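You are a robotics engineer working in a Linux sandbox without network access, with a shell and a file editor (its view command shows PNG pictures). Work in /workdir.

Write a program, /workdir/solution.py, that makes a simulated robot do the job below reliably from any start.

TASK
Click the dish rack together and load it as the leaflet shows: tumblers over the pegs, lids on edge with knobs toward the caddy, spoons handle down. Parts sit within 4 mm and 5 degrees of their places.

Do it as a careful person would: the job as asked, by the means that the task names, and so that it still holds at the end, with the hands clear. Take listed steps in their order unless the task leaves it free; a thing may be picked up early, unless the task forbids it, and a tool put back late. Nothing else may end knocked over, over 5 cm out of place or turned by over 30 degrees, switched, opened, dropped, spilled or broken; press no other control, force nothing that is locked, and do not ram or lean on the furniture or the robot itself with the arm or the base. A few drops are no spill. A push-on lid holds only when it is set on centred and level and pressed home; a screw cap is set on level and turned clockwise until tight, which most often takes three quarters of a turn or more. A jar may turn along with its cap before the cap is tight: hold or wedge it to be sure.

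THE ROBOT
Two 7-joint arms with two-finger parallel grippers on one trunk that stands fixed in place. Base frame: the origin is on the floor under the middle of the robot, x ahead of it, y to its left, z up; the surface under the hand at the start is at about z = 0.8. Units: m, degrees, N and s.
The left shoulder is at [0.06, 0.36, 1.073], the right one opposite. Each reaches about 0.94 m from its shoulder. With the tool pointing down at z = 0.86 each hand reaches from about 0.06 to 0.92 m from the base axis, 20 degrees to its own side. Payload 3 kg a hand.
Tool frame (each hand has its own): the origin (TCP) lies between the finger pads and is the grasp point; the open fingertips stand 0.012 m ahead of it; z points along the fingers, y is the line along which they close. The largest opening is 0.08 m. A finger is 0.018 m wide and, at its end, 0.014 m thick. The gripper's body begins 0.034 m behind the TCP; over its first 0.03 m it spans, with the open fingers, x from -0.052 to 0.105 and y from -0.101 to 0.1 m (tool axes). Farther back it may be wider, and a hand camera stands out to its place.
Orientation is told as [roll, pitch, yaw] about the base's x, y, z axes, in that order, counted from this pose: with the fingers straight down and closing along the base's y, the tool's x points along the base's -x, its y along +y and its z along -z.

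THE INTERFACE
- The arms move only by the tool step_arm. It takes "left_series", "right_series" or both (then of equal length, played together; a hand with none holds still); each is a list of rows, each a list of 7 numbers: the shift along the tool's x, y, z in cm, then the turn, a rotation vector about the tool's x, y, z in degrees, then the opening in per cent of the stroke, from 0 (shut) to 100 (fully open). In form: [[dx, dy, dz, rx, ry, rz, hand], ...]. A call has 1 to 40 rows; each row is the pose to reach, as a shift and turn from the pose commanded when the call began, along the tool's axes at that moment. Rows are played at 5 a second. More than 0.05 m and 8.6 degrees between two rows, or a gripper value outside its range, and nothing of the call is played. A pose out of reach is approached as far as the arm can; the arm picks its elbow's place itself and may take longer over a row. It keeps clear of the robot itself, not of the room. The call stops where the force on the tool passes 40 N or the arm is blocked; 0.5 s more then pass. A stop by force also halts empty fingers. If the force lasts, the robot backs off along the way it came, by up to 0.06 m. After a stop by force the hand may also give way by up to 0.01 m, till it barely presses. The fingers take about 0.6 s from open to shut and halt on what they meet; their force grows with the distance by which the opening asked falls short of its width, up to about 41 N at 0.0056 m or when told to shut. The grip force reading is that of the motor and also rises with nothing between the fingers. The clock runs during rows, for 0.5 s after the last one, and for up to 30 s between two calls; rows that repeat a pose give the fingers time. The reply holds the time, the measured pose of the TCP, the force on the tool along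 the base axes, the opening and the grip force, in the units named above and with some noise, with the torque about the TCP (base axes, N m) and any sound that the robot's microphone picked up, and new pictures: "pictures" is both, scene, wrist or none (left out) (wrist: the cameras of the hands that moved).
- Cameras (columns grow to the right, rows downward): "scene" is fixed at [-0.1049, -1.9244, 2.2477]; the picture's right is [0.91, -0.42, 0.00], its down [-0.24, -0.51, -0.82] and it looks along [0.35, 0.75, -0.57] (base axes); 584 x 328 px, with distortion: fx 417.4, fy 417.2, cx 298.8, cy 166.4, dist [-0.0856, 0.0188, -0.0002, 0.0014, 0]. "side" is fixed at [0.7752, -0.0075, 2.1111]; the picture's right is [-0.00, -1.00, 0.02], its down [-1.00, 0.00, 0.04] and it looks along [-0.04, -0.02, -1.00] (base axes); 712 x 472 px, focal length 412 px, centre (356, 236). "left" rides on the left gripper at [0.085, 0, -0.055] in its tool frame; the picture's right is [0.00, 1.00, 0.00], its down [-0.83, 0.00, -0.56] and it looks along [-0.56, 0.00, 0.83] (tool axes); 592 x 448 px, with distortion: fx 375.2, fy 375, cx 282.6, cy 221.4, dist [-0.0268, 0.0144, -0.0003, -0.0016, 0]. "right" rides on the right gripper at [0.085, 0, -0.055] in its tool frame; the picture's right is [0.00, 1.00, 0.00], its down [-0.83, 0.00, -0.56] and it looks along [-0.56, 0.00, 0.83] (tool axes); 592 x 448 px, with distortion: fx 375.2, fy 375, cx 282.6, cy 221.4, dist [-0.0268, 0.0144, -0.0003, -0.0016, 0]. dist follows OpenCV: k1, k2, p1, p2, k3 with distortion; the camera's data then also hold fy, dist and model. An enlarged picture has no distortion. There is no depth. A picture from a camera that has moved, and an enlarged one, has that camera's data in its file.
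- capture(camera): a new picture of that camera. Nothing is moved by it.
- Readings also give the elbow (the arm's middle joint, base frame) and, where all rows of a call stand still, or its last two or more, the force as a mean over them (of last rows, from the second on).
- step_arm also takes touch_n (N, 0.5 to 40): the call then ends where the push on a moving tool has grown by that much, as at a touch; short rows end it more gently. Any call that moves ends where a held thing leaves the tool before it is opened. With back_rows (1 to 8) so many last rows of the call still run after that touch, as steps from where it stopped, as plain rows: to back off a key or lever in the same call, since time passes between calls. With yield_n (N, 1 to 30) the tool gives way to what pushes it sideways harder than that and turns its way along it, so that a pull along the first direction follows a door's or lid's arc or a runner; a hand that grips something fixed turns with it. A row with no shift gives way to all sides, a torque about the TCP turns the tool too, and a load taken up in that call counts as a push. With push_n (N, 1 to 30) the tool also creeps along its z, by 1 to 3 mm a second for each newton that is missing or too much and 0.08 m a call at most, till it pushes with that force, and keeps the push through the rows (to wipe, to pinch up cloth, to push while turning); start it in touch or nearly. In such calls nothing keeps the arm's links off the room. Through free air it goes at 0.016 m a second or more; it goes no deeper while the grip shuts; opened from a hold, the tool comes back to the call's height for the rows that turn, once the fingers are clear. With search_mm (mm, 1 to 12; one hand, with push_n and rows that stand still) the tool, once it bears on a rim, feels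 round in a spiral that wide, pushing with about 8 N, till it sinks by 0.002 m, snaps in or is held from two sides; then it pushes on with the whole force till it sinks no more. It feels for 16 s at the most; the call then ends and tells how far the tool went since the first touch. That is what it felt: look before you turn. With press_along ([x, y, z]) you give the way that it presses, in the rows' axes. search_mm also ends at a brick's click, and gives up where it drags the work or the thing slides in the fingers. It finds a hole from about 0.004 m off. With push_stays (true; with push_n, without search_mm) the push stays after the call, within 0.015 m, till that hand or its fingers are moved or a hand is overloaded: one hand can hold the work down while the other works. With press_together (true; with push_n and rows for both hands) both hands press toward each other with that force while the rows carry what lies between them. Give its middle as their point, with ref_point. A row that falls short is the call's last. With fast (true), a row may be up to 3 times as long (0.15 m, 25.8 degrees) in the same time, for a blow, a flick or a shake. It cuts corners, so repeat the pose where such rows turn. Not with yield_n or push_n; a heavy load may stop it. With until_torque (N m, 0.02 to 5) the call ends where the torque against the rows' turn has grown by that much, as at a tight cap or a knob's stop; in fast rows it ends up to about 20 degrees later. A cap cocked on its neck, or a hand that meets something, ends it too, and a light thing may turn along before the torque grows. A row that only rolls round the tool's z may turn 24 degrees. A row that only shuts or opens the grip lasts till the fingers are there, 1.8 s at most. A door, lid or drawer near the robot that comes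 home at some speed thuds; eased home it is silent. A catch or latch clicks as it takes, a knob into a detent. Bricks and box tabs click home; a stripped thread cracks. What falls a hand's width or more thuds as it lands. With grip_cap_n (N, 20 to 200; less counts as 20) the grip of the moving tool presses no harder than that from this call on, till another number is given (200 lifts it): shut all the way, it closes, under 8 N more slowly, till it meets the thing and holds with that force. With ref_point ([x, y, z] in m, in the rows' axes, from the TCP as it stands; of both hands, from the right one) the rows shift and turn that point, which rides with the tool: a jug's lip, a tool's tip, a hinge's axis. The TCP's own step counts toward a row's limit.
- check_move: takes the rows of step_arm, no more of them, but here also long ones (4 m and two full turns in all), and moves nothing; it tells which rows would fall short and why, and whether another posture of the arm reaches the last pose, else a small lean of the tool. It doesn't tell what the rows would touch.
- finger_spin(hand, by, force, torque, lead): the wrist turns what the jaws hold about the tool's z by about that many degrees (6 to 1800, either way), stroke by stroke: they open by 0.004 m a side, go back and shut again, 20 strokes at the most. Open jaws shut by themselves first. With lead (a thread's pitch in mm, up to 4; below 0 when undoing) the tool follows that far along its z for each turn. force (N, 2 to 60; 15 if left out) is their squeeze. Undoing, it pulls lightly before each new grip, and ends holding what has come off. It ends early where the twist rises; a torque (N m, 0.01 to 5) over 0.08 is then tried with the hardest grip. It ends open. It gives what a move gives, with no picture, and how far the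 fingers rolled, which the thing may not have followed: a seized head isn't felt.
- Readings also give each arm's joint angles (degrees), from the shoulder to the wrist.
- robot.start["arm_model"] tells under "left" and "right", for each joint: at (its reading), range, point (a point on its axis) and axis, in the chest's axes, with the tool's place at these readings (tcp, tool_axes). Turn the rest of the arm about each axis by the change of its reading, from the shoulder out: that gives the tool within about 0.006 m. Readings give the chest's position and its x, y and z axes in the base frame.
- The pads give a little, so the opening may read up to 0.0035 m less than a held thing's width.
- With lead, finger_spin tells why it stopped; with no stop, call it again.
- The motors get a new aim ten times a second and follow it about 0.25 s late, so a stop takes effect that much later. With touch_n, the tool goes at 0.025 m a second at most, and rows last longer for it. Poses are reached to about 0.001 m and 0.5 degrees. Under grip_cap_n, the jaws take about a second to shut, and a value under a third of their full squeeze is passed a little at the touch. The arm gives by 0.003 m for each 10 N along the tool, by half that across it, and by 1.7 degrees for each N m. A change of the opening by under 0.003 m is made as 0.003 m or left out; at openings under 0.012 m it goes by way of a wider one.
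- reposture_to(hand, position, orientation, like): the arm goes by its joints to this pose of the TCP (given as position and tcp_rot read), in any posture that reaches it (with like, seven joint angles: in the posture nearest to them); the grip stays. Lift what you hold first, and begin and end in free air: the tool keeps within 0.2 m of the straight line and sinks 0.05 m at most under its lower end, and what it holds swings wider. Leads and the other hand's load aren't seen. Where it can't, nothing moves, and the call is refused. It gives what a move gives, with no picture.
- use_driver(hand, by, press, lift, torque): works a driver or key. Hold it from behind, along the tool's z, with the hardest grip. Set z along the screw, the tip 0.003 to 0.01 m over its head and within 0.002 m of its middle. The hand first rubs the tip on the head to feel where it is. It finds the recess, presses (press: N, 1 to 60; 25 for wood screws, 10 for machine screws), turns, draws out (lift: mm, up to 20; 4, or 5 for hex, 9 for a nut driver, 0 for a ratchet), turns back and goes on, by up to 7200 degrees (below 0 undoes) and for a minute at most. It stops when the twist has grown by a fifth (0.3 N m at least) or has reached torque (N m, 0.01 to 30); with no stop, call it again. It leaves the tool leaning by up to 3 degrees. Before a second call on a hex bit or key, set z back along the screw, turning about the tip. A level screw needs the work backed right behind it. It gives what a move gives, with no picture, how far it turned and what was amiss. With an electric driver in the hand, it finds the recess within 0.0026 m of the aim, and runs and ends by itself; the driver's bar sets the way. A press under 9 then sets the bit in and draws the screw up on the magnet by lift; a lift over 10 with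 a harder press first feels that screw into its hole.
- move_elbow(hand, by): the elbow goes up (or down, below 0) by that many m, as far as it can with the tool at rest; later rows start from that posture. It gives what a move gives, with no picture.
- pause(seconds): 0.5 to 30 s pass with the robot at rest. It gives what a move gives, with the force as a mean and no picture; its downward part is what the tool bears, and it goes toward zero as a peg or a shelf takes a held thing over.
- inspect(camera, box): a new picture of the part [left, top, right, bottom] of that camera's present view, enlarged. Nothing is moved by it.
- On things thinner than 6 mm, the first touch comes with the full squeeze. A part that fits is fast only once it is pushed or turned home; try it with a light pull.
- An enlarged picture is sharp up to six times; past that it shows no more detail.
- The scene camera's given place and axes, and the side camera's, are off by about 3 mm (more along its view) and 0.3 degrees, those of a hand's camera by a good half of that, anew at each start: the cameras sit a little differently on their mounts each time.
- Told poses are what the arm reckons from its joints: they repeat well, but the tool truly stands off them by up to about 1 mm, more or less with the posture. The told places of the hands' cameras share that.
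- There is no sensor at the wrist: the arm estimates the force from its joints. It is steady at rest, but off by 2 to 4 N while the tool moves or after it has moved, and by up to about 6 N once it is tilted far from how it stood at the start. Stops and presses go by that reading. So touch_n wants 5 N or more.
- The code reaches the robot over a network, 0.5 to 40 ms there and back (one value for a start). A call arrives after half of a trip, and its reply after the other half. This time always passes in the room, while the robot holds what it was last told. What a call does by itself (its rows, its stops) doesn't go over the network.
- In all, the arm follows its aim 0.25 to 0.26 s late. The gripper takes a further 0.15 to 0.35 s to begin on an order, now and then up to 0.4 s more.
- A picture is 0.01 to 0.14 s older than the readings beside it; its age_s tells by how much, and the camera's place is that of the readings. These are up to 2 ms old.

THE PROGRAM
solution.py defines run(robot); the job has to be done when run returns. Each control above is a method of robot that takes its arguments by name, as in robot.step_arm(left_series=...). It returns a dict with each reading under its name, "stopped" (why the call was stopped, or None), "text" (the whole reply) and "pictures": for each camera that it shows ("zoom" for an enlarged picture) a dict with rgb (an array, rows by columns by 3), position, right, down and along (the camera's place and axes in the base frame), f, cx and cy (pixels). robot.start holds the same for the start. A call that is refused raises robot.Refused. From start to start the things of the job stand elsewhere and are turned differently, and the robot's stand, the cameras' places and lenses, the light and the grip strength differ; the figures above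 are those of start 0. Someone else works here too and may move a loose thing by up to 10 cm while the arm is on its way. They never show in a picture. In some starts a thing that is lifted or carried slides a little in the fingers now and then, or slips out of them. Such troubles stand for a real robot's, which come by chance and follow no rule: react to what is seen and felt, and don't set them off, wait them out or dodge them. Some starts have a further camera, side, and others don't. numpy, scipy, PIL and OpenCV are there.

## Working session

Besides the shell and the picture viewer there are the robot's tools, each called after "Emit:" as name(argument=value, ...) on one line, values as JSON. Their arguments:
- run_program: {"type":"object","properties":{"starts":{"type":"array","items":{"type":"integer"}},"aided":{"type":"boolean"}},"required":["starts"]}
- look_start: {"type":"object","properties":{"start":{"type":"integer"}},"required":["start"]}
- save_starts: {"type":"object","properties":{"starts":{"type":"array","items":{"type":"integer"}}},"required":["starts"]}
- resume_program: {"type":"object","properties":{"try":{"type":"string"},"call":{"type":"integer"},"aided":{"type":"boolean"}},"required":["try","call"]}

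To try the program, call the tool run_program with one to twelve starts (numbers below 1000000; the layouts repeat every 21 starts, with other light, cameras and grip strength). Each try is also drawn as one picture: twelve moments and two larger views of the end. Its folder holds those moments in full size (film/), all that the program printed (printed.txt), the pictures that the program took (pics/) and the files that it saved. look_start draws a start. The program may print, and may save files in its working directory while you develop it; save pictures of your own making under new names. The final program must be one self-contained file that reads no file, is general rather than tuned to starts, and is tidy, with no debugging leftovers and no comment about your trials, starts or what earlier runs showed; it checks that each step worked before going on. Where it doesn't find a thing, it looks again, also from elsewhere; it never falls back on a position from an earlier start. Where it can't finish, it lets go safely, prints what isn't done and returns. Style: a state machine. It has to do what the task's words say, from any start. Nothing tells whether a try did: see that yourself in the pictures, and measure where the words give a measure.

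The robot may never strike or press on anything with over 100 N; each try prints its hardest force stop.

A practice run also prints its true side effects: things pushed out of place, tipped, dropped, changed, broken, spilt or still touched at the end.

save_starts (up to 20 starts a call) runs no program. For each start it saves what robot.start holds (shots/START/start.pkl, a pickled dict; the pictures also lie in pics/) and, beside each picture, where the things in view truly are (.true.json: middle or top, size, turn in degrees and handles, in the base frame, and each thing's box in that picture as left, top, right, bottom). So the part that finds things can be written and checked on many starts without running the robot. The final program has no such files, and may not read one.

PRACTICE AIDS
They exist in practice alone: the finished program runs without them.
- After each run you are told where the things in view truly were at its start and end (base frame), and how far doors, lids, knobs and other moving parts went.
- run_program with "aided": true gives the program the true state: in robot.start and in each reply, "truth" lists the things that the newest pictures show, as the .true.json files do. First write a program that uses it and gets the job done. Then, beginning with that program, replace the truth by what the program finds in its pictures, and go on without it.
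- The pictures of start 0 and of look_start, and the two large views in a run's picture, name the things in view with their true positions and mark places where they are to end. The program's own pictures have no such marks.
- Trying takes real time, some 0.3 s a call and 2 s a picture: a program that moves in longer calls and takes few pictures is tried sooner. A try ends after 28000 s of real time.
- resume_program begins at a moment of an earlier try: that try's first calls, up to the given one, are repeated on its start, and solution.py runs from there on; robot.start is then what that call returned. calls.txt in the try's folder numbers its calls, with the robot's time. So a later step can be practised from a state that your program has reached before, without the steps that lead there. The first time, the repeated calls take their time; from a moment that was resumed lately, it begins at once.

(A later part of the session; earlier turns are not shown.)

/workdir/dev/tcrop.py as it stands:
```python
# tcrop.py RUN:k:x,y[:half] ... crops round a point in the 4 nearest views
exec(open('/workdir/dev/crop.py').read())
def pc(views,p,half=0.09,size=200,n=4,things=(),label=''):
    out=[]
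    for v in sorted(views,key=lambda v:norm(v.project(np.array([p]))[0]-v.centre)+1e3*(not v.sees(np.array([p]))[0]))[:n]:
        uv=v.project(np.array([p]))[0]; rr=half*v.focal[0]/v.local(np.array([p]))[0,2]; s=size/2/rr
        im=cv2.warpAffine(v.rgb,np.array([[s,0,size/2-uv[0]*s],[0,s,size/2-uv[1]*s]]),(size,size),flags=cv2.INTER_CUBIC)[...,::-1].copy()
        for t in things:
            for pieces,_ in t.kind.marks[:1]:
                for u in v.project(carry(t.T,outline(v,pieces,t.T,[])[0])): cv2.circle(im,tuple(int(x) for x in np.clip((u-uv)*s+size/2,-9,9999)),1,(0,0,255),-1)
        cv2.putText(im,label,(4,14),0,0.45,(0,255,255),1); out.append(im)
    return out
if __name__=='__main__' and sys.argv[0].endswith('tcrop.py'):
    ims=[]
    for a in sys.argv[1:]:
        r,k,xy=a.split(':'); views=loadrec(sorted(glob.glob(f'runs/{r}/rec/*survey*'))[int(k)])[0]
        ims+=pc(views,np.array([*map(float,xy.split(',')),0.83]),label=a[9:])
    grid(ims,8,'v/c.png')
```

Emit:
run_program(starts=[294,295,296,297,298,299,300,301,302,303,304,305], aided=false)

```text
start 294: the program ran to its end; ended at 1027 s after 702 calls; force stops 0; side effects: none; picture: runs/041_start294/film.png
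truly, at the start (base frame, m): rack base middle [0.881, -0.001, 0.829], turned -80.0 degrees; small tumbler middle [0.469, -0.372, 0.844], turned -93.0 degrees; small tumbler middle [0.465, -0.477, 0.844], turned -93.0 degrees; small tumbler middle [0.46, -0.582, 0.844], turned -93.0 degrees; small tumbler middle [0.564, -0.376, 0.844], turned -93.0 degrees; small tumbler middle [0.56, -0.481, 0.844], turned -93.0 degrees; small tumbler middle [0.555, -0.586, 0.844], turned -93.0 degrees; rack basket middle [0.877, 0.356, 0.837], turned -93.0 degrees; large washed lid middle [0.858, -0.404, 0.823], turned -93.0 degrees; large washed lid middle [0.85, -0.589, 0.823], turned -93.0 degrees; small washed lid middle [0.691, -0.432, 0.823], turned -83.0 degrees; small washed lid middle [0.686, -0.594, 0.823], turned 11.0 degrees; spoon caddy middle [0.5, 0.463, 0.842], turned 51.0 degrees; red-handled spoon middle [0.528, 0.023, 0.805], turned 96.0 degrees; red-handled spoon middle [0.484, -0.047, 0.805], turned 91.0 degrees; red-handled spoon middle [0.545, -0.102, 0.805], turned 94.0 degrees
truly, at the end (base frame, m): rack base middle [0.761, -0.019, 0.829], turned -4.0 degrees; small tumbler middle [0.808, -0.023, 0.854], turned -41.0 degrees; small tumbler middle [0.721, 0.084, 0.854], turned -82.0 degrees; small tumbler middle [0.705, -0.116, 0.854], turned 23.0 degrees; small tumbler middle [0.816, 0.077, 0.854], turned 9.0 degrees; small tumbler middle [0.802, -0.123, 0.854], turned -7.0 degrees; small tumbler middle [0.713, -0.016, 0.854], turned -36.0 degrees; rack basket middle [0.761, -0.019, 0.979], turned 176.0 degrees; large washed lid middle [0.77, 0.104, 1.04], turned 175.0 degrees; large washed lid middle [0.765, 0.035, 1.04], turned 175.0 degrees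; small washed lid middle [0.76, -0.034, 1.023], turned 173.0 degrees; small washed lid middle [0.754, -0.104, 1.023], turned -4.0 degrees; spoon caddy middle [0.748, -0.174, 1.003], turned -5.0 degrees; red-handled spoon middle [0.709, -0.17, 1.045], turned 175.0 degrees; red-handled spoon middle [0.749, -0.173, 1.045], turned 177.0 degrees; red-handled spoon middle [0.828, -0.18, 1.045], turned 176.0 degrees
grasp: the tumbler has left the hand
grasp: the spoon has left the hand
The rack is clicked together and loaded.

start 295: the program ran to its end; ended at 1006 s after 666 calls; force stops 0; side effects: none; picture: runs/041_start295/film.png
truly, at the start (base frame, m): rack base middle [0.874, -0.02, 0.829], turned -97.0 degrees; small tumbler middle [0.47, -0.418, 0.844], turned -91.0 degrees; small tumbler middle [0.468, -0.523, 0.844], turned -91.0 degrees; small tumbler middle [0.467, -0.628, 0.844], turned -91.0 degrees; small tumbler middle [0.565, -0.419, 0.844], turned -91.0 degrees; small tumbler middle [0.563, -0.524, 0.844], turned -91.0 degrees; small tumbler middle [0.562, -0.629, 0.844], turned -91.0 degrees; rack basket middle [0.831, 0.325, 0.837], turned -174.0 degrees; large washed lid middle [0.859, -0.438, 0.823], turned -91.0 degrees; large washed lid middle [0.857, -0.623, 0.823], turned -91.0 degrees; small washed lid middle [0.692, -0.324, 0.822], turned 110.0 degrees; small washed lid middle [0.687, -0.606, 0.823], turned -91.0 degrees; spoon caddy middle [0.572, 0.456, 0.842], turned -94.0 degrees; red-handled spoon middle [0.518, 0.041, 0.805], turned 89.0 degrees; red-handled spoon middle [0.54, -0.039, 0.805], turned 82.0 degrees; red-handled spoon middle [0.5, -0.111, 0.805], turned 95.0 degrees
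truly, at the end (base frame, m): rack base middle [0.76, -0.069, 0.829], turned 176.0 degrees; small tumbler middle [0.809, -0.071, 0.854], turned 9.0 degrees; small tumbler middle [0.72, 0.034, 0.854], turned -79.0 degrees; small tumbler middle [0.705, -0.166, 0.854], turned 20.0 degrees; small tumbler middle [0.815, 0.029, 0.854], turned -170.0 degrees; small tumbler middle [0.8, -0.172, 0.854], turned -18.0 degrees; small tumbler middle [0.713, -0.066, 0.854], turned -79.0 degrees; rack basket middle [0.76, -0.069, 0.979], turned 176.0 degrees; large washed lid middle [0.768, 0.054, 1.039], turned 176.0 degrees; large washed lid middle [0.764, -0.015, 1.04], turned 175.0 degrees; small washed lid middle [0.759, -0.084, 1.023], turned -3.0 degrees; small washed lid middle [0.754, -0.153, 1.023], turned 173.0 degrees; spoon caddy middle [0.75, -0.224, 1.003], turned 177.0 degrees; red-handled spoon middle [0.671, -0.211, 1.045], turned 177.0 degrees; red-handled spoon middle [0.71, -0.221, 1.045], turned 177.0 degrees; red-handled spoon middle [0.751, -0.216, 1.045], turned 177.0 degrees
grasp: the base has left the hand
carry: the base has left the hand
The rack is clicked together and loaded.

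start 296: the program ran to its end; ended at 1115 s after 696 calls; force stops 0; side effects: none; picture: runs/041_start296/film.png
truly, at the start (base frame, m): rack base middle [0.745, -0.071, 0.829], turned 171.0 degrees; small tumbler middle [0.46, -0.369, 0.844], turned -91.0 degrees; small tumbler middle [0.458, -0.474, 0.844], turned -91.0 degrees; small tumbler middle [0.456, -0.579, 0.844], turned -91.0 degrees; small tumbler middle [0.555, -0.371, 0.844], turned -91.0 degrees; small tumbler middle [0.553, -0.476, 0.844], turned -91.0 degrees; small tumbler middle [0.551, -0.581, 0.844], turned -91.0 degrees; rack basket middle [0.904, 0.353, 0.837], turned -160.0 degrees; large washed lid middle [0.85, -0.391, 0.823], turned -91.0 degrees; large washed lid middle [0.846, -0.576, 0.823], turned -91.0 degrees; small washed lid middle [0.679, -0.393, 0.823], turned -91.0 degrees; small washed lid middle [0.684, -0.632, 0.823], turned 10.0 degrees; spoon caddy middle [0.605, 0.473, 0.842], turned 0.0 degrees; red-handled spoon middle [0.486, 0.096, 0.805], turned 83.0 degrees; red-handled spoon middle [0.512, 0.024, 0.805], turned 95.0 degrees; red-handled spoon middle [0.512, -0.044, 0.805], turned 89.0 degrees
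truly, at the end (base frame, m): rack base middle [0.76, -0.08, 0.829], turned -180.0 degrees; small tumbler middle [0.808, -0.079, 0.854], turned -1.0 degrees; small tumbler middle [0.713, -0.181, 0.854], turned 35.0 degrees; small tumbler middle [0.713, -0.08, 0.854], turned 12.0 degrees; small tumbler middle [0.808, 0.022, 0.854], turned -150.0 degrees; small tumbler middle [0.809, -0.179, 0.854], turned -3.0 degrees; small tumbler middle [0.711, 0.02, 0.854], turned -2.0 degrees; rack basket middle [0.76, -0.079, 0.979], turned -179.0 degrees; large washed lid middle [0.759, 0.045, 1.04], turned -179.0 degrees; large washed lid middle [0.76, -0.025, 1.04], turned -180.0 degrees; small washed lid middle [0.76, -0.095, 1.022], turned 179.0 degrees; small washed lid middle [0.761, -0.164, 1.023], turned 1.0 degrees; spoon caddy middle [0.762, -0.235, 1.003], turned 1.0 degrees; red-handled spoon middle [0.683, -0.235, 1.045], turned -178.0 degrees; red-handled spoon middle [0.721, -0.227, 1.045], turned -179.0 degrees; red-handled spoon middle [0.76, -0.233, 1.045], turned -179.0 degrees
carry: the tumbler has left the hand
grasp: the tumbler has left the hand
The rack is clicked together and loaded.

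start 297: the program ran to its end; ended at 888 s after 586 calls; force stops 0; side effects: none; picture: runs/041_start297/film.png
truly, at the start (base frame, m): rack base middle [0.797, -0.098, 0.829], turned -163.0 degrees; small tumbler middle [0.467, -0.405, 0.844], turned -91.0 degrees; small tumbler middle [0.464, -0.51, 0.844], turned -91.0 degrees; small tumbler middle [0.461, -0.615, 0.844], turned -91.0 degrees; small tumbler middle [0.562, -0.408, 0.844], turned -91.0 degrees; small tumbler middle [0.559, -0.513, 0.844], turned -91.0 degrees; small tumbler middle [0.556, -0.618, 0.844], turned -91.0 degrees; rack basket middle [0.726, 0.358, 0.837], turned 177.0 degrees; large washed lid middle [0.856, -0.43, 0.823], turned -91.0 degrees; large washed lid middle [0.851, -0.615, 0.823], turned -91.0 degrees; small washed lid middle [0.686, -0.431, 0.823], turned -91.0 degrees; small washed lid middle [0.682, -0.596, 0.823], turned -91.0 degrees; spoon caddy middle [0.517, 0.431, 0.842], turned -63.0 degrees; red-handled spoon middle [0.5, 0.044, 0.805], turned 92.0 degrees; red-handled spoon middle [0.526, -0.021, 0.805], turned 100.0 degrees; red-handled spoon middle [0.516, -0.099, 0.805], turned 99.0 degrees
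truly, at the end (base frame, m): rack base middle [0.761, -0.099, 0.829], turned -180.0 degrees; small tumbler middle [0.809, -0.099, 0.854], turned 1.0 degrees; small tumbler middle [0.712, 0.0, 0.854], turned -90.0 degrees; small tumbler middle [0.712, -0.2, 0.854], turned 13.0 degrees; small tumbler middle [0.809, 0.001, 0.854], turned -152.0 degrees; small tumbler middle [0.809, -0.199, 0.854], turned -16.0 degrees; small tumbler middle [0.713, -0.1, 0.854], turned -76.0 degrees; rack basket middle [0.76, -0.099, 0.979], turned -180.0 degrees; large washed lid middle [0.759, 0.026, 1.04], turned -179.0 degrees; large washed lid middle [0.759, -0.045, 1.04], turned 180.0 degrees; small washed lid middle [0.759, -0.114, 1.023], turned 179.0 degrees; small washed lid middle [0.76, -0.184, 1.023], turned 178.0 degrees; spoon caddy middle [0.761, -0.255, 1.003], turned -180.0 degrees; red-handled spoon middle [0.681, -0.255, 1.045], turned -179.0 degrees; red-handled spoon middle [0.72, -0.255, 1.045], turned -179.0 degrees; red-handled spoon middle [0.76, -0.254, 1.045], turned -179.0 degrees
The rack is clicked together and loaded.

start 298: the program ran to its end; ended at 895 s after 586 calls; force stops 0; side effects: none; picture: runs/041_start298/film.png
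truly, at the start (base frame, m): rack base middle [0.736, -0.169, 0.829], turned -175.0 degrees; small tumbler middle [0.477, -0.473, 0.844], turned -89.0 degrees; small tumbler middle [0.48, -0.578, 0.844], turned -89.0 degrees; small tumbler middle [0.482, -0.683, 0.844], turned -89.0 degrees; small tumbler middle [0.572, -0.471, 0.844], turned -89.0 degrees; small tumbler middle [0.575, -0.576, 0.844], turned -89.0 degrees; small tumbler middle [0.577, -0.681, 0.844], turned -89.0 degrees; rack basket middle [0.919, 0.285, 0.837], turned -25.0 degrees; large washed lid middle [0.868, -0.48, 0.823], turned -89.0 degrees; large washed lid middle [0.872, -0.665, 0.823], turned -89.0 degrees; small washed lid middle [0.698, -0.488, 0.823], turned -89.0 degrees; small washed lid middle [0.712, -0.685, 0.823], turned 84.0 degrees; spoon caddy middle [0.537, 0.394, 0.842], turned -158.0 degrees; red-handled spoon middle [0.496, -0.016, 0.805], turned 103.0 degrees; red-handled spoon middle [0.507, -0.089, 0.805], turned 91.0 degrees; red-handled spoon middle [0.499, -0.152, 0.805], turned 83.0 degrees
truly, at the end (base frame, m): rack base middle [0.759, -0.11, 0.829], turned 180.0 degrees; small tumbler middle [0.808, -0.109, 0.854], turned 1.0 degrees; small tumbler middle [0.711, -0.009, 0.854], turned -74.0 degrees; small tumbler middle [0.712, -0.21, 0.854], turned -59.0 degrees; small tumbler middle [0.808, -0.008, 0.854], turned -149.0 degrees; small tumbler middle [0.808, -0.21, 0.854], turned -118.0 degrees; small tumbler middle [0.711, -0.109, 0.854], turned -62.0 degrees; rack basket middle [0.759, -0.11, 0.979], turned 180.0 degrees; large washed lid middle [0.759, 0.013, 1.039], turned 179.0 degrees; large washed lid middle [0.759, -0.055, 1.04], turned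 179.0 degrees; small washed lid middle [0.759, -0.125, 1.023], turned 179.0 degrees; small washed lid middle [0.759, -0.195, 1.023], turned -3.0 degrees; spoon caddy middle [0.759, -0.265, 1.003], turned 180.0 degrees; red-handled spoon middle [0.678, -0.263, 1.045], turned -180.0 degrees; red-handled spoon middle [0.718, -0.265, 1.045], turned -180.0 degrees; red-handled spoon middle [0.758, -0.264, 1.045], turned -180.0 degrees
The rack is clicked together and loaded.

start 299: the program ran to its end; ended at 1090 s after 670 calls; force stops 0; side effects: none; picture: runs/041_start299/film.png
truly, at the start (base frame, m): rack base middle [0.813, -0.056, 0.829], turned -79.0 degrees; small tumbler middle [0.463, -0.438, 0.844], turned -87.0 degrees; small tumbler middle [0.468, -0.543, 0.844], turned -87.0 degrees; small tumbler middle [0.474, -0.648, 0.844], turned -87.0 degrees; small tumbler middle [0.557, -0.433, 0.844], turned -87.0 degrees; small tumbler middle [0.563, -0.538, 0.844], turned -87.0 degrees; small tumbler middle [0.568, -0.643, 0.844], turned -87.0 degrees; rack basket middle [0.944, 0.343, 0.837], turned -57.0 degrees; large washed lid middle [0.848, -0.325, 0.822], turned 7.0 degrees; large washed lid middle [0.867, -0.662, 0.823], turned -171.0 degrees; small washed lid middle [0.683, -0.447, 0.823], turned -87.0 degrees; small washed lid middle [0.675, -0.626, 0.823], turned -175.0 degrees; spoon caddy middle [0.494, 0.451, 0.842], turned 52.0 degrees; red-handled spoon middle [0.495, 0.025, 0.805], turned 98.0 degrees; red-handled spoon middle [0.52, -0.048, 0.805], turned 94.0 degrees; red-handled spoon middle [0.507, -0.115, 0.805], turned 88.0 degrees
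truly, at the end (base frame, m): rack base middle [0.762, -0.051, 0.829], turned 0.0 degrees; small tumbler middle [0.809, -0.051, 0.854], turned 16.0 degrees; small tumbler middle [0.714, 0.05, 0.854], turned -86.0 degrees; small tumbler middle [0.713, -0.151, 0.854], turned 16.0 degrees; small tumbler middle [0.81, 0.05, 0.854], turned -165.0 degrees; small tumbler middle [0.81, -0.15, 0.854], turned -12.0 degrees; small tumbler middle [0.713, -0.051, 0.854], turned -60.0 degrees; rack basket middle [0.762, -0.051, 0.979], turned 180.0 degrees; large washed lid middle [0.762, 0.073, 1.04], turned 168.0 degrees; large washed lid middle [0.762, 0.003, 1.04], turned -179.0 degrees; small washed lid middle [0.761, -0.068, 1.02], turned 164.0 degrees; small washed lid middle [0.761, -0.136, 1.023], turned 180.0 degrees; spoon caddy middle [0.761, -0.207, 1.003], turned -1.0 degrees; red-handled spoon middle [0.682, -0.205, 1.045], turned 180.0 degrees; red-handled spoon middle [0.72, -0.215, 1.045], turned 179.0 degrees; red-handled spoon middle [0.768, -0.204, 1.045], turned -180.0 degrees
grasp: the basket has left the hand
grasp: the spoon has left the hand
The rack is clicked together and loaded.

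start 300: the program ran to its end; ended at 1836 s after 1024 calls; force stops 0; side effects: none; picture: runs/041_start300/film.png
truly, at the start (base frame, m): rack base middle [0.884, -0.117, 0.829], turned 109.0 degrees; small tumbler middle [0.457, -0.474, 0.844], turned -91.0 degrees; small tumbler middle [0.455, -0.579, 0.844], turned -91.0 degrees; small tumbler middle [0.453, -0.684, 0.844], turned -91.0 degrees; small tumbler middle [0.552, -0.476, 0.844], turned -91.0 degrees; small tumbler middle [0.55, -0.581, 0.844], turned -91.0 degrees; small tumbler middle [0.548, -0.686, 0.844], turned -91.0 degrees; rack basket middle [0.906, 0.239, 0.837], turned 75.0 degrees; large washed lid middle [0.846, -0.497, 0.823], turned -91.0 degrees; large washed lid middle [0.856, -0.677, 0.823], turned 84.0 degrees; small washed lid middle [0.676, -0.499, 0.823], turned -91.0 degrees; small washed lid middle [0.656, -0.692, 0.823], turned -94.0 degrees; spoon caddy middle [0.527, 0.317, 0.842], turned 164.0 degrees; red-handled spoon middle [0.538, -0.071, 0.805], turned 94.0 degrees; red-handled spoon middle [0.547, -0.143, 0.805], turned 85.0 degrees; red-handled spoon middle [0.509, -0.21, 0.805], turned 89.0 degrees
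truly, at the end (base frame, m): rack base middle [0.761, -0.11, 0.829], turned 0.0 degrees; small tumbler middle [0.713, -0.01, 0.854], turned -76.0 degrees; small tumbler middle [0.712, -0.21, 0.854], turned 32.0 degrees; small tumbler middle [0.809, -0.008, 0.854], turned -150.0 degrees; small tumbler middle [0.809, -0.21, 0.854], turned -121.0 degrees; small tumbler middle [0.713, -0.11, 0.854], turned -63.0 degrees; rack basket middle [0.761, -0.11, 0.979], turned 180.0 degrees; large washed lid middle [0.762, 0.014, 1.04], turned 179.0 degrees; large washed lid middle [0.762, -0.055, 1.04], turned -1.0 degrees; small washed lid middle [0.761, -0.125, 1.023], turned 178.0 degrees; small washed lid middle [0.756, -0.206, 1.022], turned -90.0 degrees; spoon caddy middle [0.527, 0.317, 0.842], turned 164.0 degrees; red-handled spoon middle [0.538, -0.071, 0.805], turned 94.0 degrees; red-handled spoon middle [0.547, -0.143, 0.805], turned 85.0 degrees; red-handled spoon middle [0.509, -0.21, 0.805], turned 89.0 degrees; red-handled spoon middle [0.522, -0.281, 0.805], turned 90.0 degrees
approach: the tumbler is no longer where it was
grasp: the tumbler has left the hand
grasp: the tumbler has left the hand
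align: the small lid has left the hand
Not done: lid 4, caddy, spoon 1, spoon 2, spoon 3, spoon 4, spoon 5

start 301: the program ran to its end; ended at 1032 s after 636 calls; force stops 0; side effects: none; picture: runs/041_start301/film.png
truly, at the start (base frame, m): rack base middle [0.881, -0.051, 0.829], turned 87.0 degrees; small tumbler middle [0.469, -0.415, 0.844], turned -88.0 degrees; small tumbler middle [0.473, -0.52, 0.844], turned -88.0 degrees; small tumbler middle [0.477, -0.625, 0.844], turned -88.0 degrees; small tumbler middle [0.564, -0.412, 0.844], turned -88.0 degrees; small tumbler middle [0.568, -0.516, 0.844], turned -88.0 degrees; small tumbler middle [0.572, -0.621, 0.844], turned -88.0 degrees; rack basket middle [0.844, 0.265, 0.837], turned 104.0 degrees; large washed lid middle [0.86, -0.416, 0.823], turned -88.0 degrees; large washed lid middle [0.866, -0.601, 0.823], turned -88.0 degrees; small washed lid middle [0.69, -0.427, 0.823], turned -88.0 degrees; small washed lid middle [0.696, -0.592, 0.823], turned -88.0 degrees; spoon caddy middle [0.506, 0.419, 0.842], turned -63.0 degrees; red-handled spoon middle [0.512, 0.03, 0.805], turned 90.0 degrees; red-handled spoon middle [0.52, -0.027, 0.805], turned 84.0 degrees; red-handled spoon middle [0.543, -0.098, 0.805], turned 100.0 degrees
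truly, at the end (base frame, m): rack base middle [0.77, -0.089, 0.829], turned 8.0 degrees; small tumbler middle [0.817, -0.082, 0.854], turned 9.0 degrees; small tumbler middle [0.709, 0.004, 0.854], turned -66.0 degrees; small tumbler middle [0.737, -0.194, 0.854], turned -48.0 degrees; small tumbler middle [0.804, 0.018, 0.854], turned -155.0 degrees; small tumbler middle [0.832, -0.181, 0.854], turned -7.0 degrees; small tumbler middle [0.723, -0.096, 0.854], turned -68.0 degrees; rack basket middle [0.771, -0.09, 0.979], turned -172.0 degrees; large washed lid middle [0.754, 0.033, 1.04], turned -172.0 degrees; large washed lid middle [0.764, -0.036, 1.04], turned -173.0 degrees; small washed lid middle [0.773, -0.104, 1.023], turned -173.0 degrees; small washed lid middle [0.782, -0.174, 1.023], turned -177.0 degrees; spoon caddy middle [0.792, -0.244, 1.003], turned -172.0 degrees; red-handled spoon middle [0.712, -0.254, 1.045], turned -172.0 degrees; red-handled spoon middle [0.751, -0.247, 1.045], turned -173.0 degrees; red-handled spoon middle [0.79, -0.243, 1.045], turned -172.0 degrees
carry: the small lid has left the hand
The rack is clicked together and loaded.

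start 302: the program ran to its end; ended at 991 s after 620 calls; force stops 0; side effects: none; picture: runs/041_start302/film.png
truly, at the start (base frame, m): rack base middle [0.726, -0.098, 0.829], turned -180.0 degrees; small tumbler middle [0.466, -0.378, 0.844], turned -92.0 degrees; small tumbler middle [0.463, -0.483, 0.844], turned -92.0 degrees; small tumbler middle [0.46, -0.588, 0.844], turned -92.0 degrees; small tumbler middle [0.561, -0.38, 0.844], turned -92.0 degrees; small tumbler middle [0.558, -0.485, 0.844], turned -92.0 degrees; small tumbler middle [0.555, -0.59, 0.844], turned -92.0 degrees; rack basket middle [0.814, 0.363, 0.837], turned 162.0 degrees; large washed lid middle [0.855, -0.404, 0.823], turned -92.0 degrees; large washed lid middle [0.85, -0.589, 0.823], turned -92.0 degrees; small washed lid middle [0.697, -0.37, 0.823], turned -7.0 degrees; small washed lid middle [0.68, -0.569, 0.823], turned -92.0 degrees; spoon caddy middle [0.565, 0.466, 0.842], turned -66.0 degrees; red-handled spoon middle [0.509, 0.036, 0.805], turned 82.0 degrees; red-handled spoon middle [0.509, -0.032, 0.805], turned 94.0 degrees; red-handled spoon middle [0.504, -0.105, 0.805], turned 93.0 degrees
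truly, at the end (base frame, m): rack base middle [0.76, -0.09, 0.829], turned -180.0 degrees; small tumbler middle [0.809, -0.09, 0.854], turned 0.0 degrees; small tumbler middle [0.712, 0.011, 0.854], turned -104.0 degrees; small tumbler middle [0.712, -0.19, 0.854], turned -62.0 degrees; small tumbler middle [0.808, 0.011, 0.854], turned -151.0 degrees; small tumbler middle [0.808, -0.189, 0.854], turned -2.0 degrees; small tumbler middle [0.712, -0.091, 0.854], turned -77.0 degrees; rack basket middle [0.761, -0.09, 0.979], turned -179.0 degrees; large washed lid middle [0.76, 0.033, 1.04], turned -179.0 degrees; large washed lid middle [0.761, -0.036, 1.04], turned 180.0 degrees; small washed lid middle [0.761, -0.106, 1.023], turned 178.0 degrees; small washed lid middle [0.762, -0.175, 1.023], turned 176.0 degrees; spoon caddy middle [0.765, -0.246, 1.003], turned -179.0 degrees; red-handled spoon middle [0.683, -0.246, 1.045], turned -179.0 degrees; red-handled spoon middle [0.723, -0.238, 1.045], turned -179.0 degrees; red-handled spoon middle [0.763, -0.246, 1.045], turned -178.0 degrees
approach: the tumbler is no longer where it was
The rack is clicked together and loaded.

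start 303: the program ran to its end; ended at 899 s after 587 calls; force stops 0; side effects: none; picture: runs/041_start303/film.png
truly, at the start (base frame, m): rack base middle [0.801, -0.079, 0.829], turned 174.0 degrees; small tumbler middle [0.472, -0.402, 0.844], turned -88.0 degrees; small tumbler middle [0.474, -0.507, 0.844], turned -88.0 degrees; small tumbler middle [0.477, -0.612, 0.844], turned -88.0 degrees; small tumbler middle [0.567, -0.4, 0.844], turned -88.0 degrees; small tumbler middle [0.569, -0.505, 0.844], turned -88.0 degrees; small tumbler middle [0.572, -0.61, 0.844], turned -88.0 degrees; rack basket middle [0.89, 0.345, 0.837], turned -179.0 degrees; large washed lid middle [0.862, -0.407, 0.823], turned -88.0 degrees; large washed lid middle [0.869, -0.666, 0.823], turned -179.0 degrees; small washed lid middle [0.692, -0.381, 0.823], turned -178.0 degrees; small washed lid middle [0.696, -0.581, 0.823], turned -88.0 degrees; spoon caddy middle [0.593, 0.481, 0.842], turned -138.0 degrees; red-handled spoon middle [0.562, 0.023, 0.805], turned 82.0 degrees; red-handled spoon middle [0.52, -0.039, 0.805], turned 88.0 degrees; red-handled spoon middle [0.491, -0.099, 0.805], turned 86.0 degrees
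truly, at the end (base frame, m): rack base middle [0.771, -0.091, 0.829], turned 176.0 degrees; small tumbler middle [0.819, -0.094, 0.854], turned 12.0 degrees; small tumbler middle [0.729, 0.013, 0.854], turned -78.0 degrees; small tumbler middle [0.716, -0.188, 0.854], turned 13.0 degrees; small tumbler middle [0.826, 0.006, 0.854], turned -168.0 degrees; small tumbler middle [0.812, -0.194, 0.854], turned -18.0 degrees; small tumbler middle [0.723, -0.087, 0.854], turned -78.0 degrees; rack basket middle [0.771, -0.09, 0.979], turned 176.0 degrees; large washed lid middle [0.779, 0.034, 1.04], turned 176.0 degrees; large washed lid middle [0.775, -0.036, 1.04], turned 177.0 degrees; small washed lid middle [0.77, -0.105, 1.023], turned -7.0 degrees; small washed lid middle [0.766, -0.175, 1.023], turned 174.0 degrees; spoon caddy middle [0.761, -0.246, 1.003], turned 176.0 degrees; red-handled spoon middle [0.682, -0.24, 1.045], turned 176.0 degrees; red-handled spoon middle [0.721, -0.241, 1.045], turned 176.0 degrees; red-handled spoon middle [0.762, -0.244, 1.045], turned 176.0 degrees
The rack is clicked together and loaded.

start 304: the program ran to its end; ended at 1055 s after 681 calls; force stops 0; side effects: none; picture: runs/041_start304/film.png
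truly, at the start (base frame, m): rack base middle [0.833, -0.039, 0.829], turned -104.0 degrees; small tumbler middle [0.45, -0.44, 0.844], turned -90.0 degrees; small tumbler middle [0.451, -0.545, 0.844], turned -90.0 degrees; small tumbler middle [0.452, -0.65, 0.844], turned -90.0 degrees; small tumbler middle [0.545, -0.44, 0.844], turned -90.0 degrees; small tumbler middle [0.546, -0.545, 0.844], turned -90.0 degrees; small tumbler middle [0.547, -0.65, 0.844], turned -90.0 degrees; rack basket middle [0.845, 0.35, 0.837], turned -176.0 degrees; large washed lid middle [0.861, -0.334, 0.822], turned -86.0 degrees; large washed lid middle [0.842, -0.637, 0.823], turned -90.0 degrees; small washed lid middle [0.7, -0.361, 0.823], turned 1.0 degrees; small washed lid middle [0.672, -0.624, 0.823], turned -90.0 degrees; spoon caddy middle [0.543, 0.402, 0.842], turned 81.0 degrees; red-handled spoon middle [0.508, 0.029, 0.805], turned 94.0 degrees; red-handled spoon middle [0.523, -0.045, 0.805], turned 95.0 degrees; red-handled spoon middle [0.525, -0.11, 0.805], turned 85.0 degrees
truly, at the end (base frame, m): rack base middle [0.761, -0.061, 0.829], turned -176.0 degrees; small tumbler middle [0.802, 0.043, 0.854], turned 156.0 degrees; small tumbler middle [0.815, -0.157, 0.854], turned -9.0 degrees; small tumbler middle [0.713, -0.064, 0.854], turned -72.0 degrees; small tumbler middle [0.721, -0.165, 0.854], turned -71.0 degrees; small tumbler middle [0.81, -0.058, 0.854], turned 5.0 degrees; small tumbler middle [0.707, 0.035, 0.854], turned -70.0 degrees; rack basket middle [0.761, -0.061, 0.979], turned -176.0 degrees; large washed lid middle [0.753, 0.062, 1.04], turned -175.0 degrees; large washed lid middle [0.758, -0.007, 1.04], turned -177.0 degrees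; small washed lid middle [0.762, -0.076, 1.023], turned -179.0 degrees; small washed lid middle [0.767, -0.146, 1.023], turned -180.0 degrees; spoon caddy middle [0.772, -0.216, 1.003], turned 4.0 degrees; red-handled spoon middle [0.693, -0.222, 1.045], turned -175.0 degrees; red-handled spoon middle [0.732, -0.218, 1.045], turned -176.0 degrees; red-handled spoon middle [0.812, -0.212, 1.045], turned -176.0 degrees
carry: the tumbler has left the hand
grasp: the tumbler has left the hand
The rack is clicked together and loaded.

start 305: the program ran to its end; ended at 878 s after 563 calls; force stops 0; side effects: none; picture: runs/041_start305/film.png
truly, at the start (base frame, m): rack base middle [0.785, -0.135, 0.829], turned -172.0 degrees; small tumbler middle [0.47, -0.467, 0.844], turned -88.0 degrees; small tumbler middle [0.473, -0.572, 0.844], turned -88.0 degrees; small tumbler middle [0.477, -0.677, 0.844], turned -88.0 degrees; small tumbler middle [0.565, -0.464, 0.844], turned -88.0 degrees; small tumbler middle [0.568, -0.569, 0.844], turned -88.0 degrees; small tumbler middle [0.572, -0.674, 0.844], turned -88.0 degrees; rack basket middle [0.899, 0.313, 0.837], turned -84.0 degrees; large washed lid middle [0.86, -0.469, 0.823], turned -88.0 degrees; large washed lid middle [0.866, -0.654, 0.823], turned -88.0 degrees; small washed lid middle [0.687, -0.45, 0.823], turned 70.0 degrees; small washed lid middle [0.689, -0.623, 0.823], turned -102.0 degrees; spoon caddy middle [0.576, 0.383, 0.842], turned -151.0 degrees; red-handled spoon middle [0.525, -0.017, 0.805], turned 101.0 degrees; red-handled spoon middle [0.485, -0.098, 0.805], turned 87.0 degrees; red-handled spoon middle [0.533, -0.154, 0.805], turned 89.0 degrees
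truly, at the end (base frame, m): rack base middle [0.759, -0.099, 0.829], turned -180.0 degrees; small tumbler middle [0.808, -0.099, 0.854], turned 15.0 degrees; small tumbler middle [0.712, 0.002, 0.854], turned -75.0 degrees; small tumbler middle [0.711, -0.199, 0.854], turned -56.0 degrees; small tumbler middle [0.808, 0.003, 0.854], turned -149.0 degrees; small tumbler middle [0.809, -0.199, 0.854], turned -14.0 degrees; small tumbler middle [0.711, -0.1, 0.854], turned -62.0 degrees; rack basket middle [0.761, -0.1, 0.979], turned -180.0 degrees; large washed lid middle [0.761, 0.024, 1.04], turned 180.0 degrees; large washed lid middle [0.76, -0.047, 1.04], turned 178.0 degrees; small washed lid middle [0.761, -0.115, 1.023], turned 0.0 degrees; small washed lid middle [0.761, -0.186, 1.023], turned 176.0 degrees; spoon caddy middle [0.76, -0.255, 1.003], turned 180.0 degrees; red-handled spoon middle [0.682, -0.256, 1.045], turned -179.0 degrees; red-handled spoon middle [0.72, -0.255, 1.045], turned -180.0 degrees; red-handled spoon middle [0.84, -0.255, 1.045], turned -180.0 degrees
The rack is clicked together and loaded.
```

View /workdir/runs/041_start300/film.png

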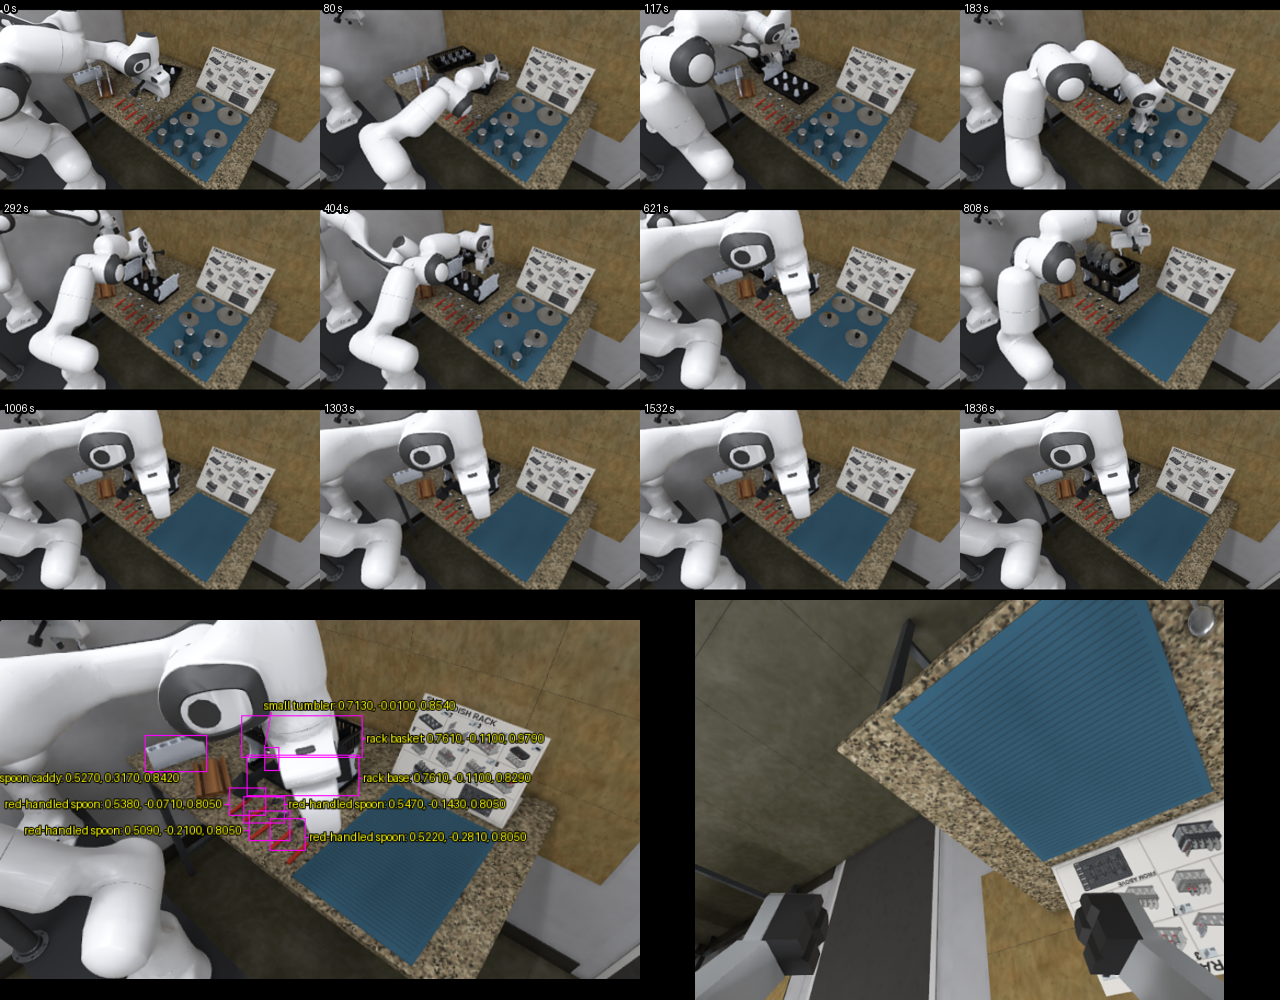

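```bash
cd /workdir; cp solution.py sol_v10.py; ls runs/041_start300/ runs/041_start300/film; ls runs/041_start300/pics | wc -l; cat runs/041_start300/printed.txt; grep -n "left the tool\|thud" runs/041_start300/calls.txt | head; cat dev/resurvey.py; cat dev/seg.sh
```

```text
runs/041_start300/:
calls.txt
film
film.png
pics
printed.txt
solution.py

runs/041_start300/film:
00_0s.png
01_80s.png
02_117s.png
03_183s.png
04_292s.png
05_404s.png
06_621s.png
07_808s.png
08_1006s.png
09_1303s.png
10_1532s.png
11_1836s.png
740
approach: the tumbler is no longer where it was
grasp: the tumbler has left the hand
grasp: the tumbler has left the hand
align: the small lid has left the hand
Not done: lid 4, caddy, spoon 1, spoon 2, spoon 3, spoon 4, spoon 5
# resurvey.py RUN:k ... : redo survey k offline from the state before it
exec(open('/workdir/dev/tcrop.py').read().split("if __name__")[0])
import re
def need(kind): return sum(s.kind is kind for s in leaflet())
def redo(r,k):
    path=sorted(glob.glob(f'runs/{r}/rec/*survey*'))[int(k)]; n=int(path[-15:-11]); views,_,known,_=loadrec(path); t=time.time()
    d=pickle.load(open([p for p in sorted(glob.glob(f'runs/{r}/rec/state*')) if int(p[-8:-4])<=n][-1],'rb'))
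    log=open(f'runs/{r}/log.txt').read(); j=log.index(f'  #{n-1} '); i=log.rindex('STATE recover',0,j)
    spot=np.array(eval(re.findall(r'p=(\[.*?\])',log[:i])[-1])[:2])
    old=[Thing(KINDS[k_],T) for i,(k_,T) in enumerate(d['things']) if i not in d['seats'] and KINDS[k_] in SEARCH_ORDER]
    known=[x for x in known if not any(x.kind is o.kind and norm(x.middle-o.middle)<0.002 for o in old)]
    scan=Scan(views,known); scan.confirm([o for kind in SEARCH_ORDER for o in old if o.kind is kind]); n0=len(scan.known)
    lack=lambda kind: need(kind)-sum(x.kind is kind for x in scan.known)
    for kind in SEARCH_ORDER: scan.find(kind,lack(kind))
    n1=len(scan.known); how={}
    for kind in SEARCH_ORDER:
        for f,fall in enumerate(kind.falls):
            while lack(kind) and scan.find_fallen(kind,fall,spot): how.setdefault(id(scan.known[-1]),f)
    new=[(x,'find' if i<n1 else f'fall{how[id(x)]}') for i,x in enumerate(scan.known) if i>=n0 and (i>=n1 or not any(o.kind is x.kind and norm(o.middle-x.middle)<0.005 for o in old))]
    print(r,k,'%.0fs'%(time.time()-t),*[f"{x.kind.name} {h} {R1(x.middle)} z{R1(x.T[:3,2],1)} s={fit(views,[Guess([x],ASLANT_SLACK)],scan.known)[0].support:.2f};" for x,h in new],'MISSING' if any(map(lack,SEARCH_ORDER)) else '',[kind.name for kind in SEARCH_ORDER if lack(kind)],flush=True)
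    pickle.dump([(t.kind.name,t.T) for t in scan.known],open(f'sv/fall_{r}_{k}.pkl','wb'))
    pickle.dump([im for x,h in new for im in pc(views,x.middle,half=max(0.09,norm(x.kind.solid.high-x.kind.solid.low)*0.7),n=2,things=[x],label=f'{r[9:]}:{k} {h}')],open(f'/tmp/rs_{r}_{k}.pkl','wb'))
if __name__=='__main__' and sys.argv[0].endswith('resurvey.py'):
    if sys.argv[1]=='show': grid([im for a in sys.argv[2:] for im in pickle.load(open('/tmp/rs_%s_%s.pkl'%tuple(a.split(':')),'rb'))],8,'v/c.png')
    else:
        for a in sys.argv[1:]: redo(*a.split(':'))
# seg.sh RUN a b
awk -v a="$2" -v b="$3" 'match($0,/#[0-9]+ /){n=substr($0,RSTART+1,RLENGTH-2)+0} n>=a && n<=b {print}' runs/$1/log.txt | cut -c1-${4:-200} | grep -v '^mat\['
```

```bash
cd /workdir && awk '{print}' runs/041_start300/calls.txt | sed -n '470,540p' | cut -c1-160; ls runs/041_start300/pics | sed -n '380,470p' | tr '\n' ' '
```

```text
470 674.0 s step_arm
471 676.4 s step_arm
472 677.5 s step_arm
473 679.0 s step_arm
474 680.1 s step_arm
475 680.1 s capture
476 680.2 s capture
477 684.0 s reposture_to
478 686.3 s reposture_to
479 687.4 s reposture_to
480 687.4 s capture
481 688.6 s step_arm
482 688.6 s capture
483 690.5 s step_arm
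484 692.1 s step_arm
485 693.1 s step_arm
486 694.3 s step_arm
487 697.7 s reposture_to
488 699.1 s reposture_to
489 701.3 s reposture_to
490 701.4 s capture
491 701.4 s capture
492 704.3 s step_arm
493 704.3 s capture
494 704.3 s capture
495 707.0 s step_arm
496 709.4 s step_arm
497 710.5 s step_arm
498 711.8 s step_arm
499 713.0 s step_arm
500 713.0 s capture
501 713.0 s capture
502 716.8 s reposture_to
503 718.8 s reposture_to
504 720.5 s reposture_to
505 720.5 s capture
506 721.7 s step_arm
507 721.7 s capture
508 723.7 s step_arm
509 725.1 s step_arm
510 726.0 s step_arm
511 727.1 s step_arm
512 729.5 s reposture_to
513 730.9 s reposture_to
514 733.3 s reposture_to
515 735.9 s reposture_to
516 736.0 s capture
517 736.0 s capture
518 739.7 s step_arm
519 739.7 s capture
520 739.7 s capture
521 742.6 s step_arm
522 745.0 s step_arm
523 746.1 s step_arm
524 747.6 s step_arm
525 748.9 s step_arm
526 748.9 s capture
527 749.0 s capture
528 752.8 s reposture_to
529 754.7 s reposture_to
530 757.4 s reposture_to
531 757.4 s capture
532 758.6 s step_arm
533 758.6 s capture
534 760.6 s step_arm
535 762.2 s step_arm
536 763.0 s step_arm
537 764.2 s step_arm
538 766.2 s reposture_to
539 767.4 s reposture_to
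540 768.6 s reposture_to
521_left.png 525_right.json 525_right.png 527_right.json 527_right.png 536_right.json 536_right.png 537_left.json 537_left.png 539_right.json 539_right.png 540_left.json 540_left.png 546_right.json 546_right.png 547_left.json 547_left.png 551_right.json 551_right.png 553_right.json 553_right.png 563_right.json 563_right.png 564_left.json 564_left.png 566_right.json 566_right.png 567_left.json 567_left.png 573_right.json 573_right.png 574_left.json 574_left.png 578_right.json 578_right.png 580_right.json 580_right.png 590_right.json 590_right.png 591_left.json 591_left.png 599_left.json 599_left.png 601_left.json 601_left.png 603_left.json 603_left.png 605_left.json 605_left.png 607_left.json 607_left.png 609_left.json 609_left.png 613_right.json 613_right.png 615_right.json 615_right.png 618_right.json 618_right.png 620_right.json 620_right.png 622_right.json 622_right.png 624_right.json 624_right.png 626_right.json 626_right.png 628_right.json 628_right.png 635_left.json 635_left.png 637_left.json 637_left.png 639_left.json 639_left.png 641_left.json 641_left.png 643_left.json 643_left.png 645_left.json 645_left.png 649_right.json 649_right.png 651_right.json 651_right.png 653_right.json 653_right.png 655_right.json 655_right.png 657_right.json 657_right.png 
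```

```bash
cd /workdir && sed -n '585,600p' runs/041_start300/calls.txt; python - <<'EOF'
import cv2, numpy as np
r='/workdir/runs/041_start300/pics/'
names=['590_right','591_left','603_left','618_right','626_right','628_right']
ims=[cv2.imread(r+n+'.png') for n in names]
for im,n in zip(ims,names): cv2.putText(im,n,(5,20),0,0.7,(0,255,255),2)
cv2.imwrite('/workdir/v/c.png',np.vstack([np.hstack(ims[:3]),np.hstack(ims[3:])]))
EOF
```

```text
585 857.2 s capture
586 860.8 s reposture_to
587 860.8 s capture
588 864.2 s reposture_to
589 864.2 s capture
590 866.0 s reposture_to
591 866.0 s capture
592 868.4 s reposture_to
593 868.4 s capture
594 870.3 s reposture_to
595 870.3 s capture
596 872.4 s reposture_to
597 873.1 s step_arm
598 875.0 s reposture_to
599 875.0 s capture
600 878.3 s reposture_to
```

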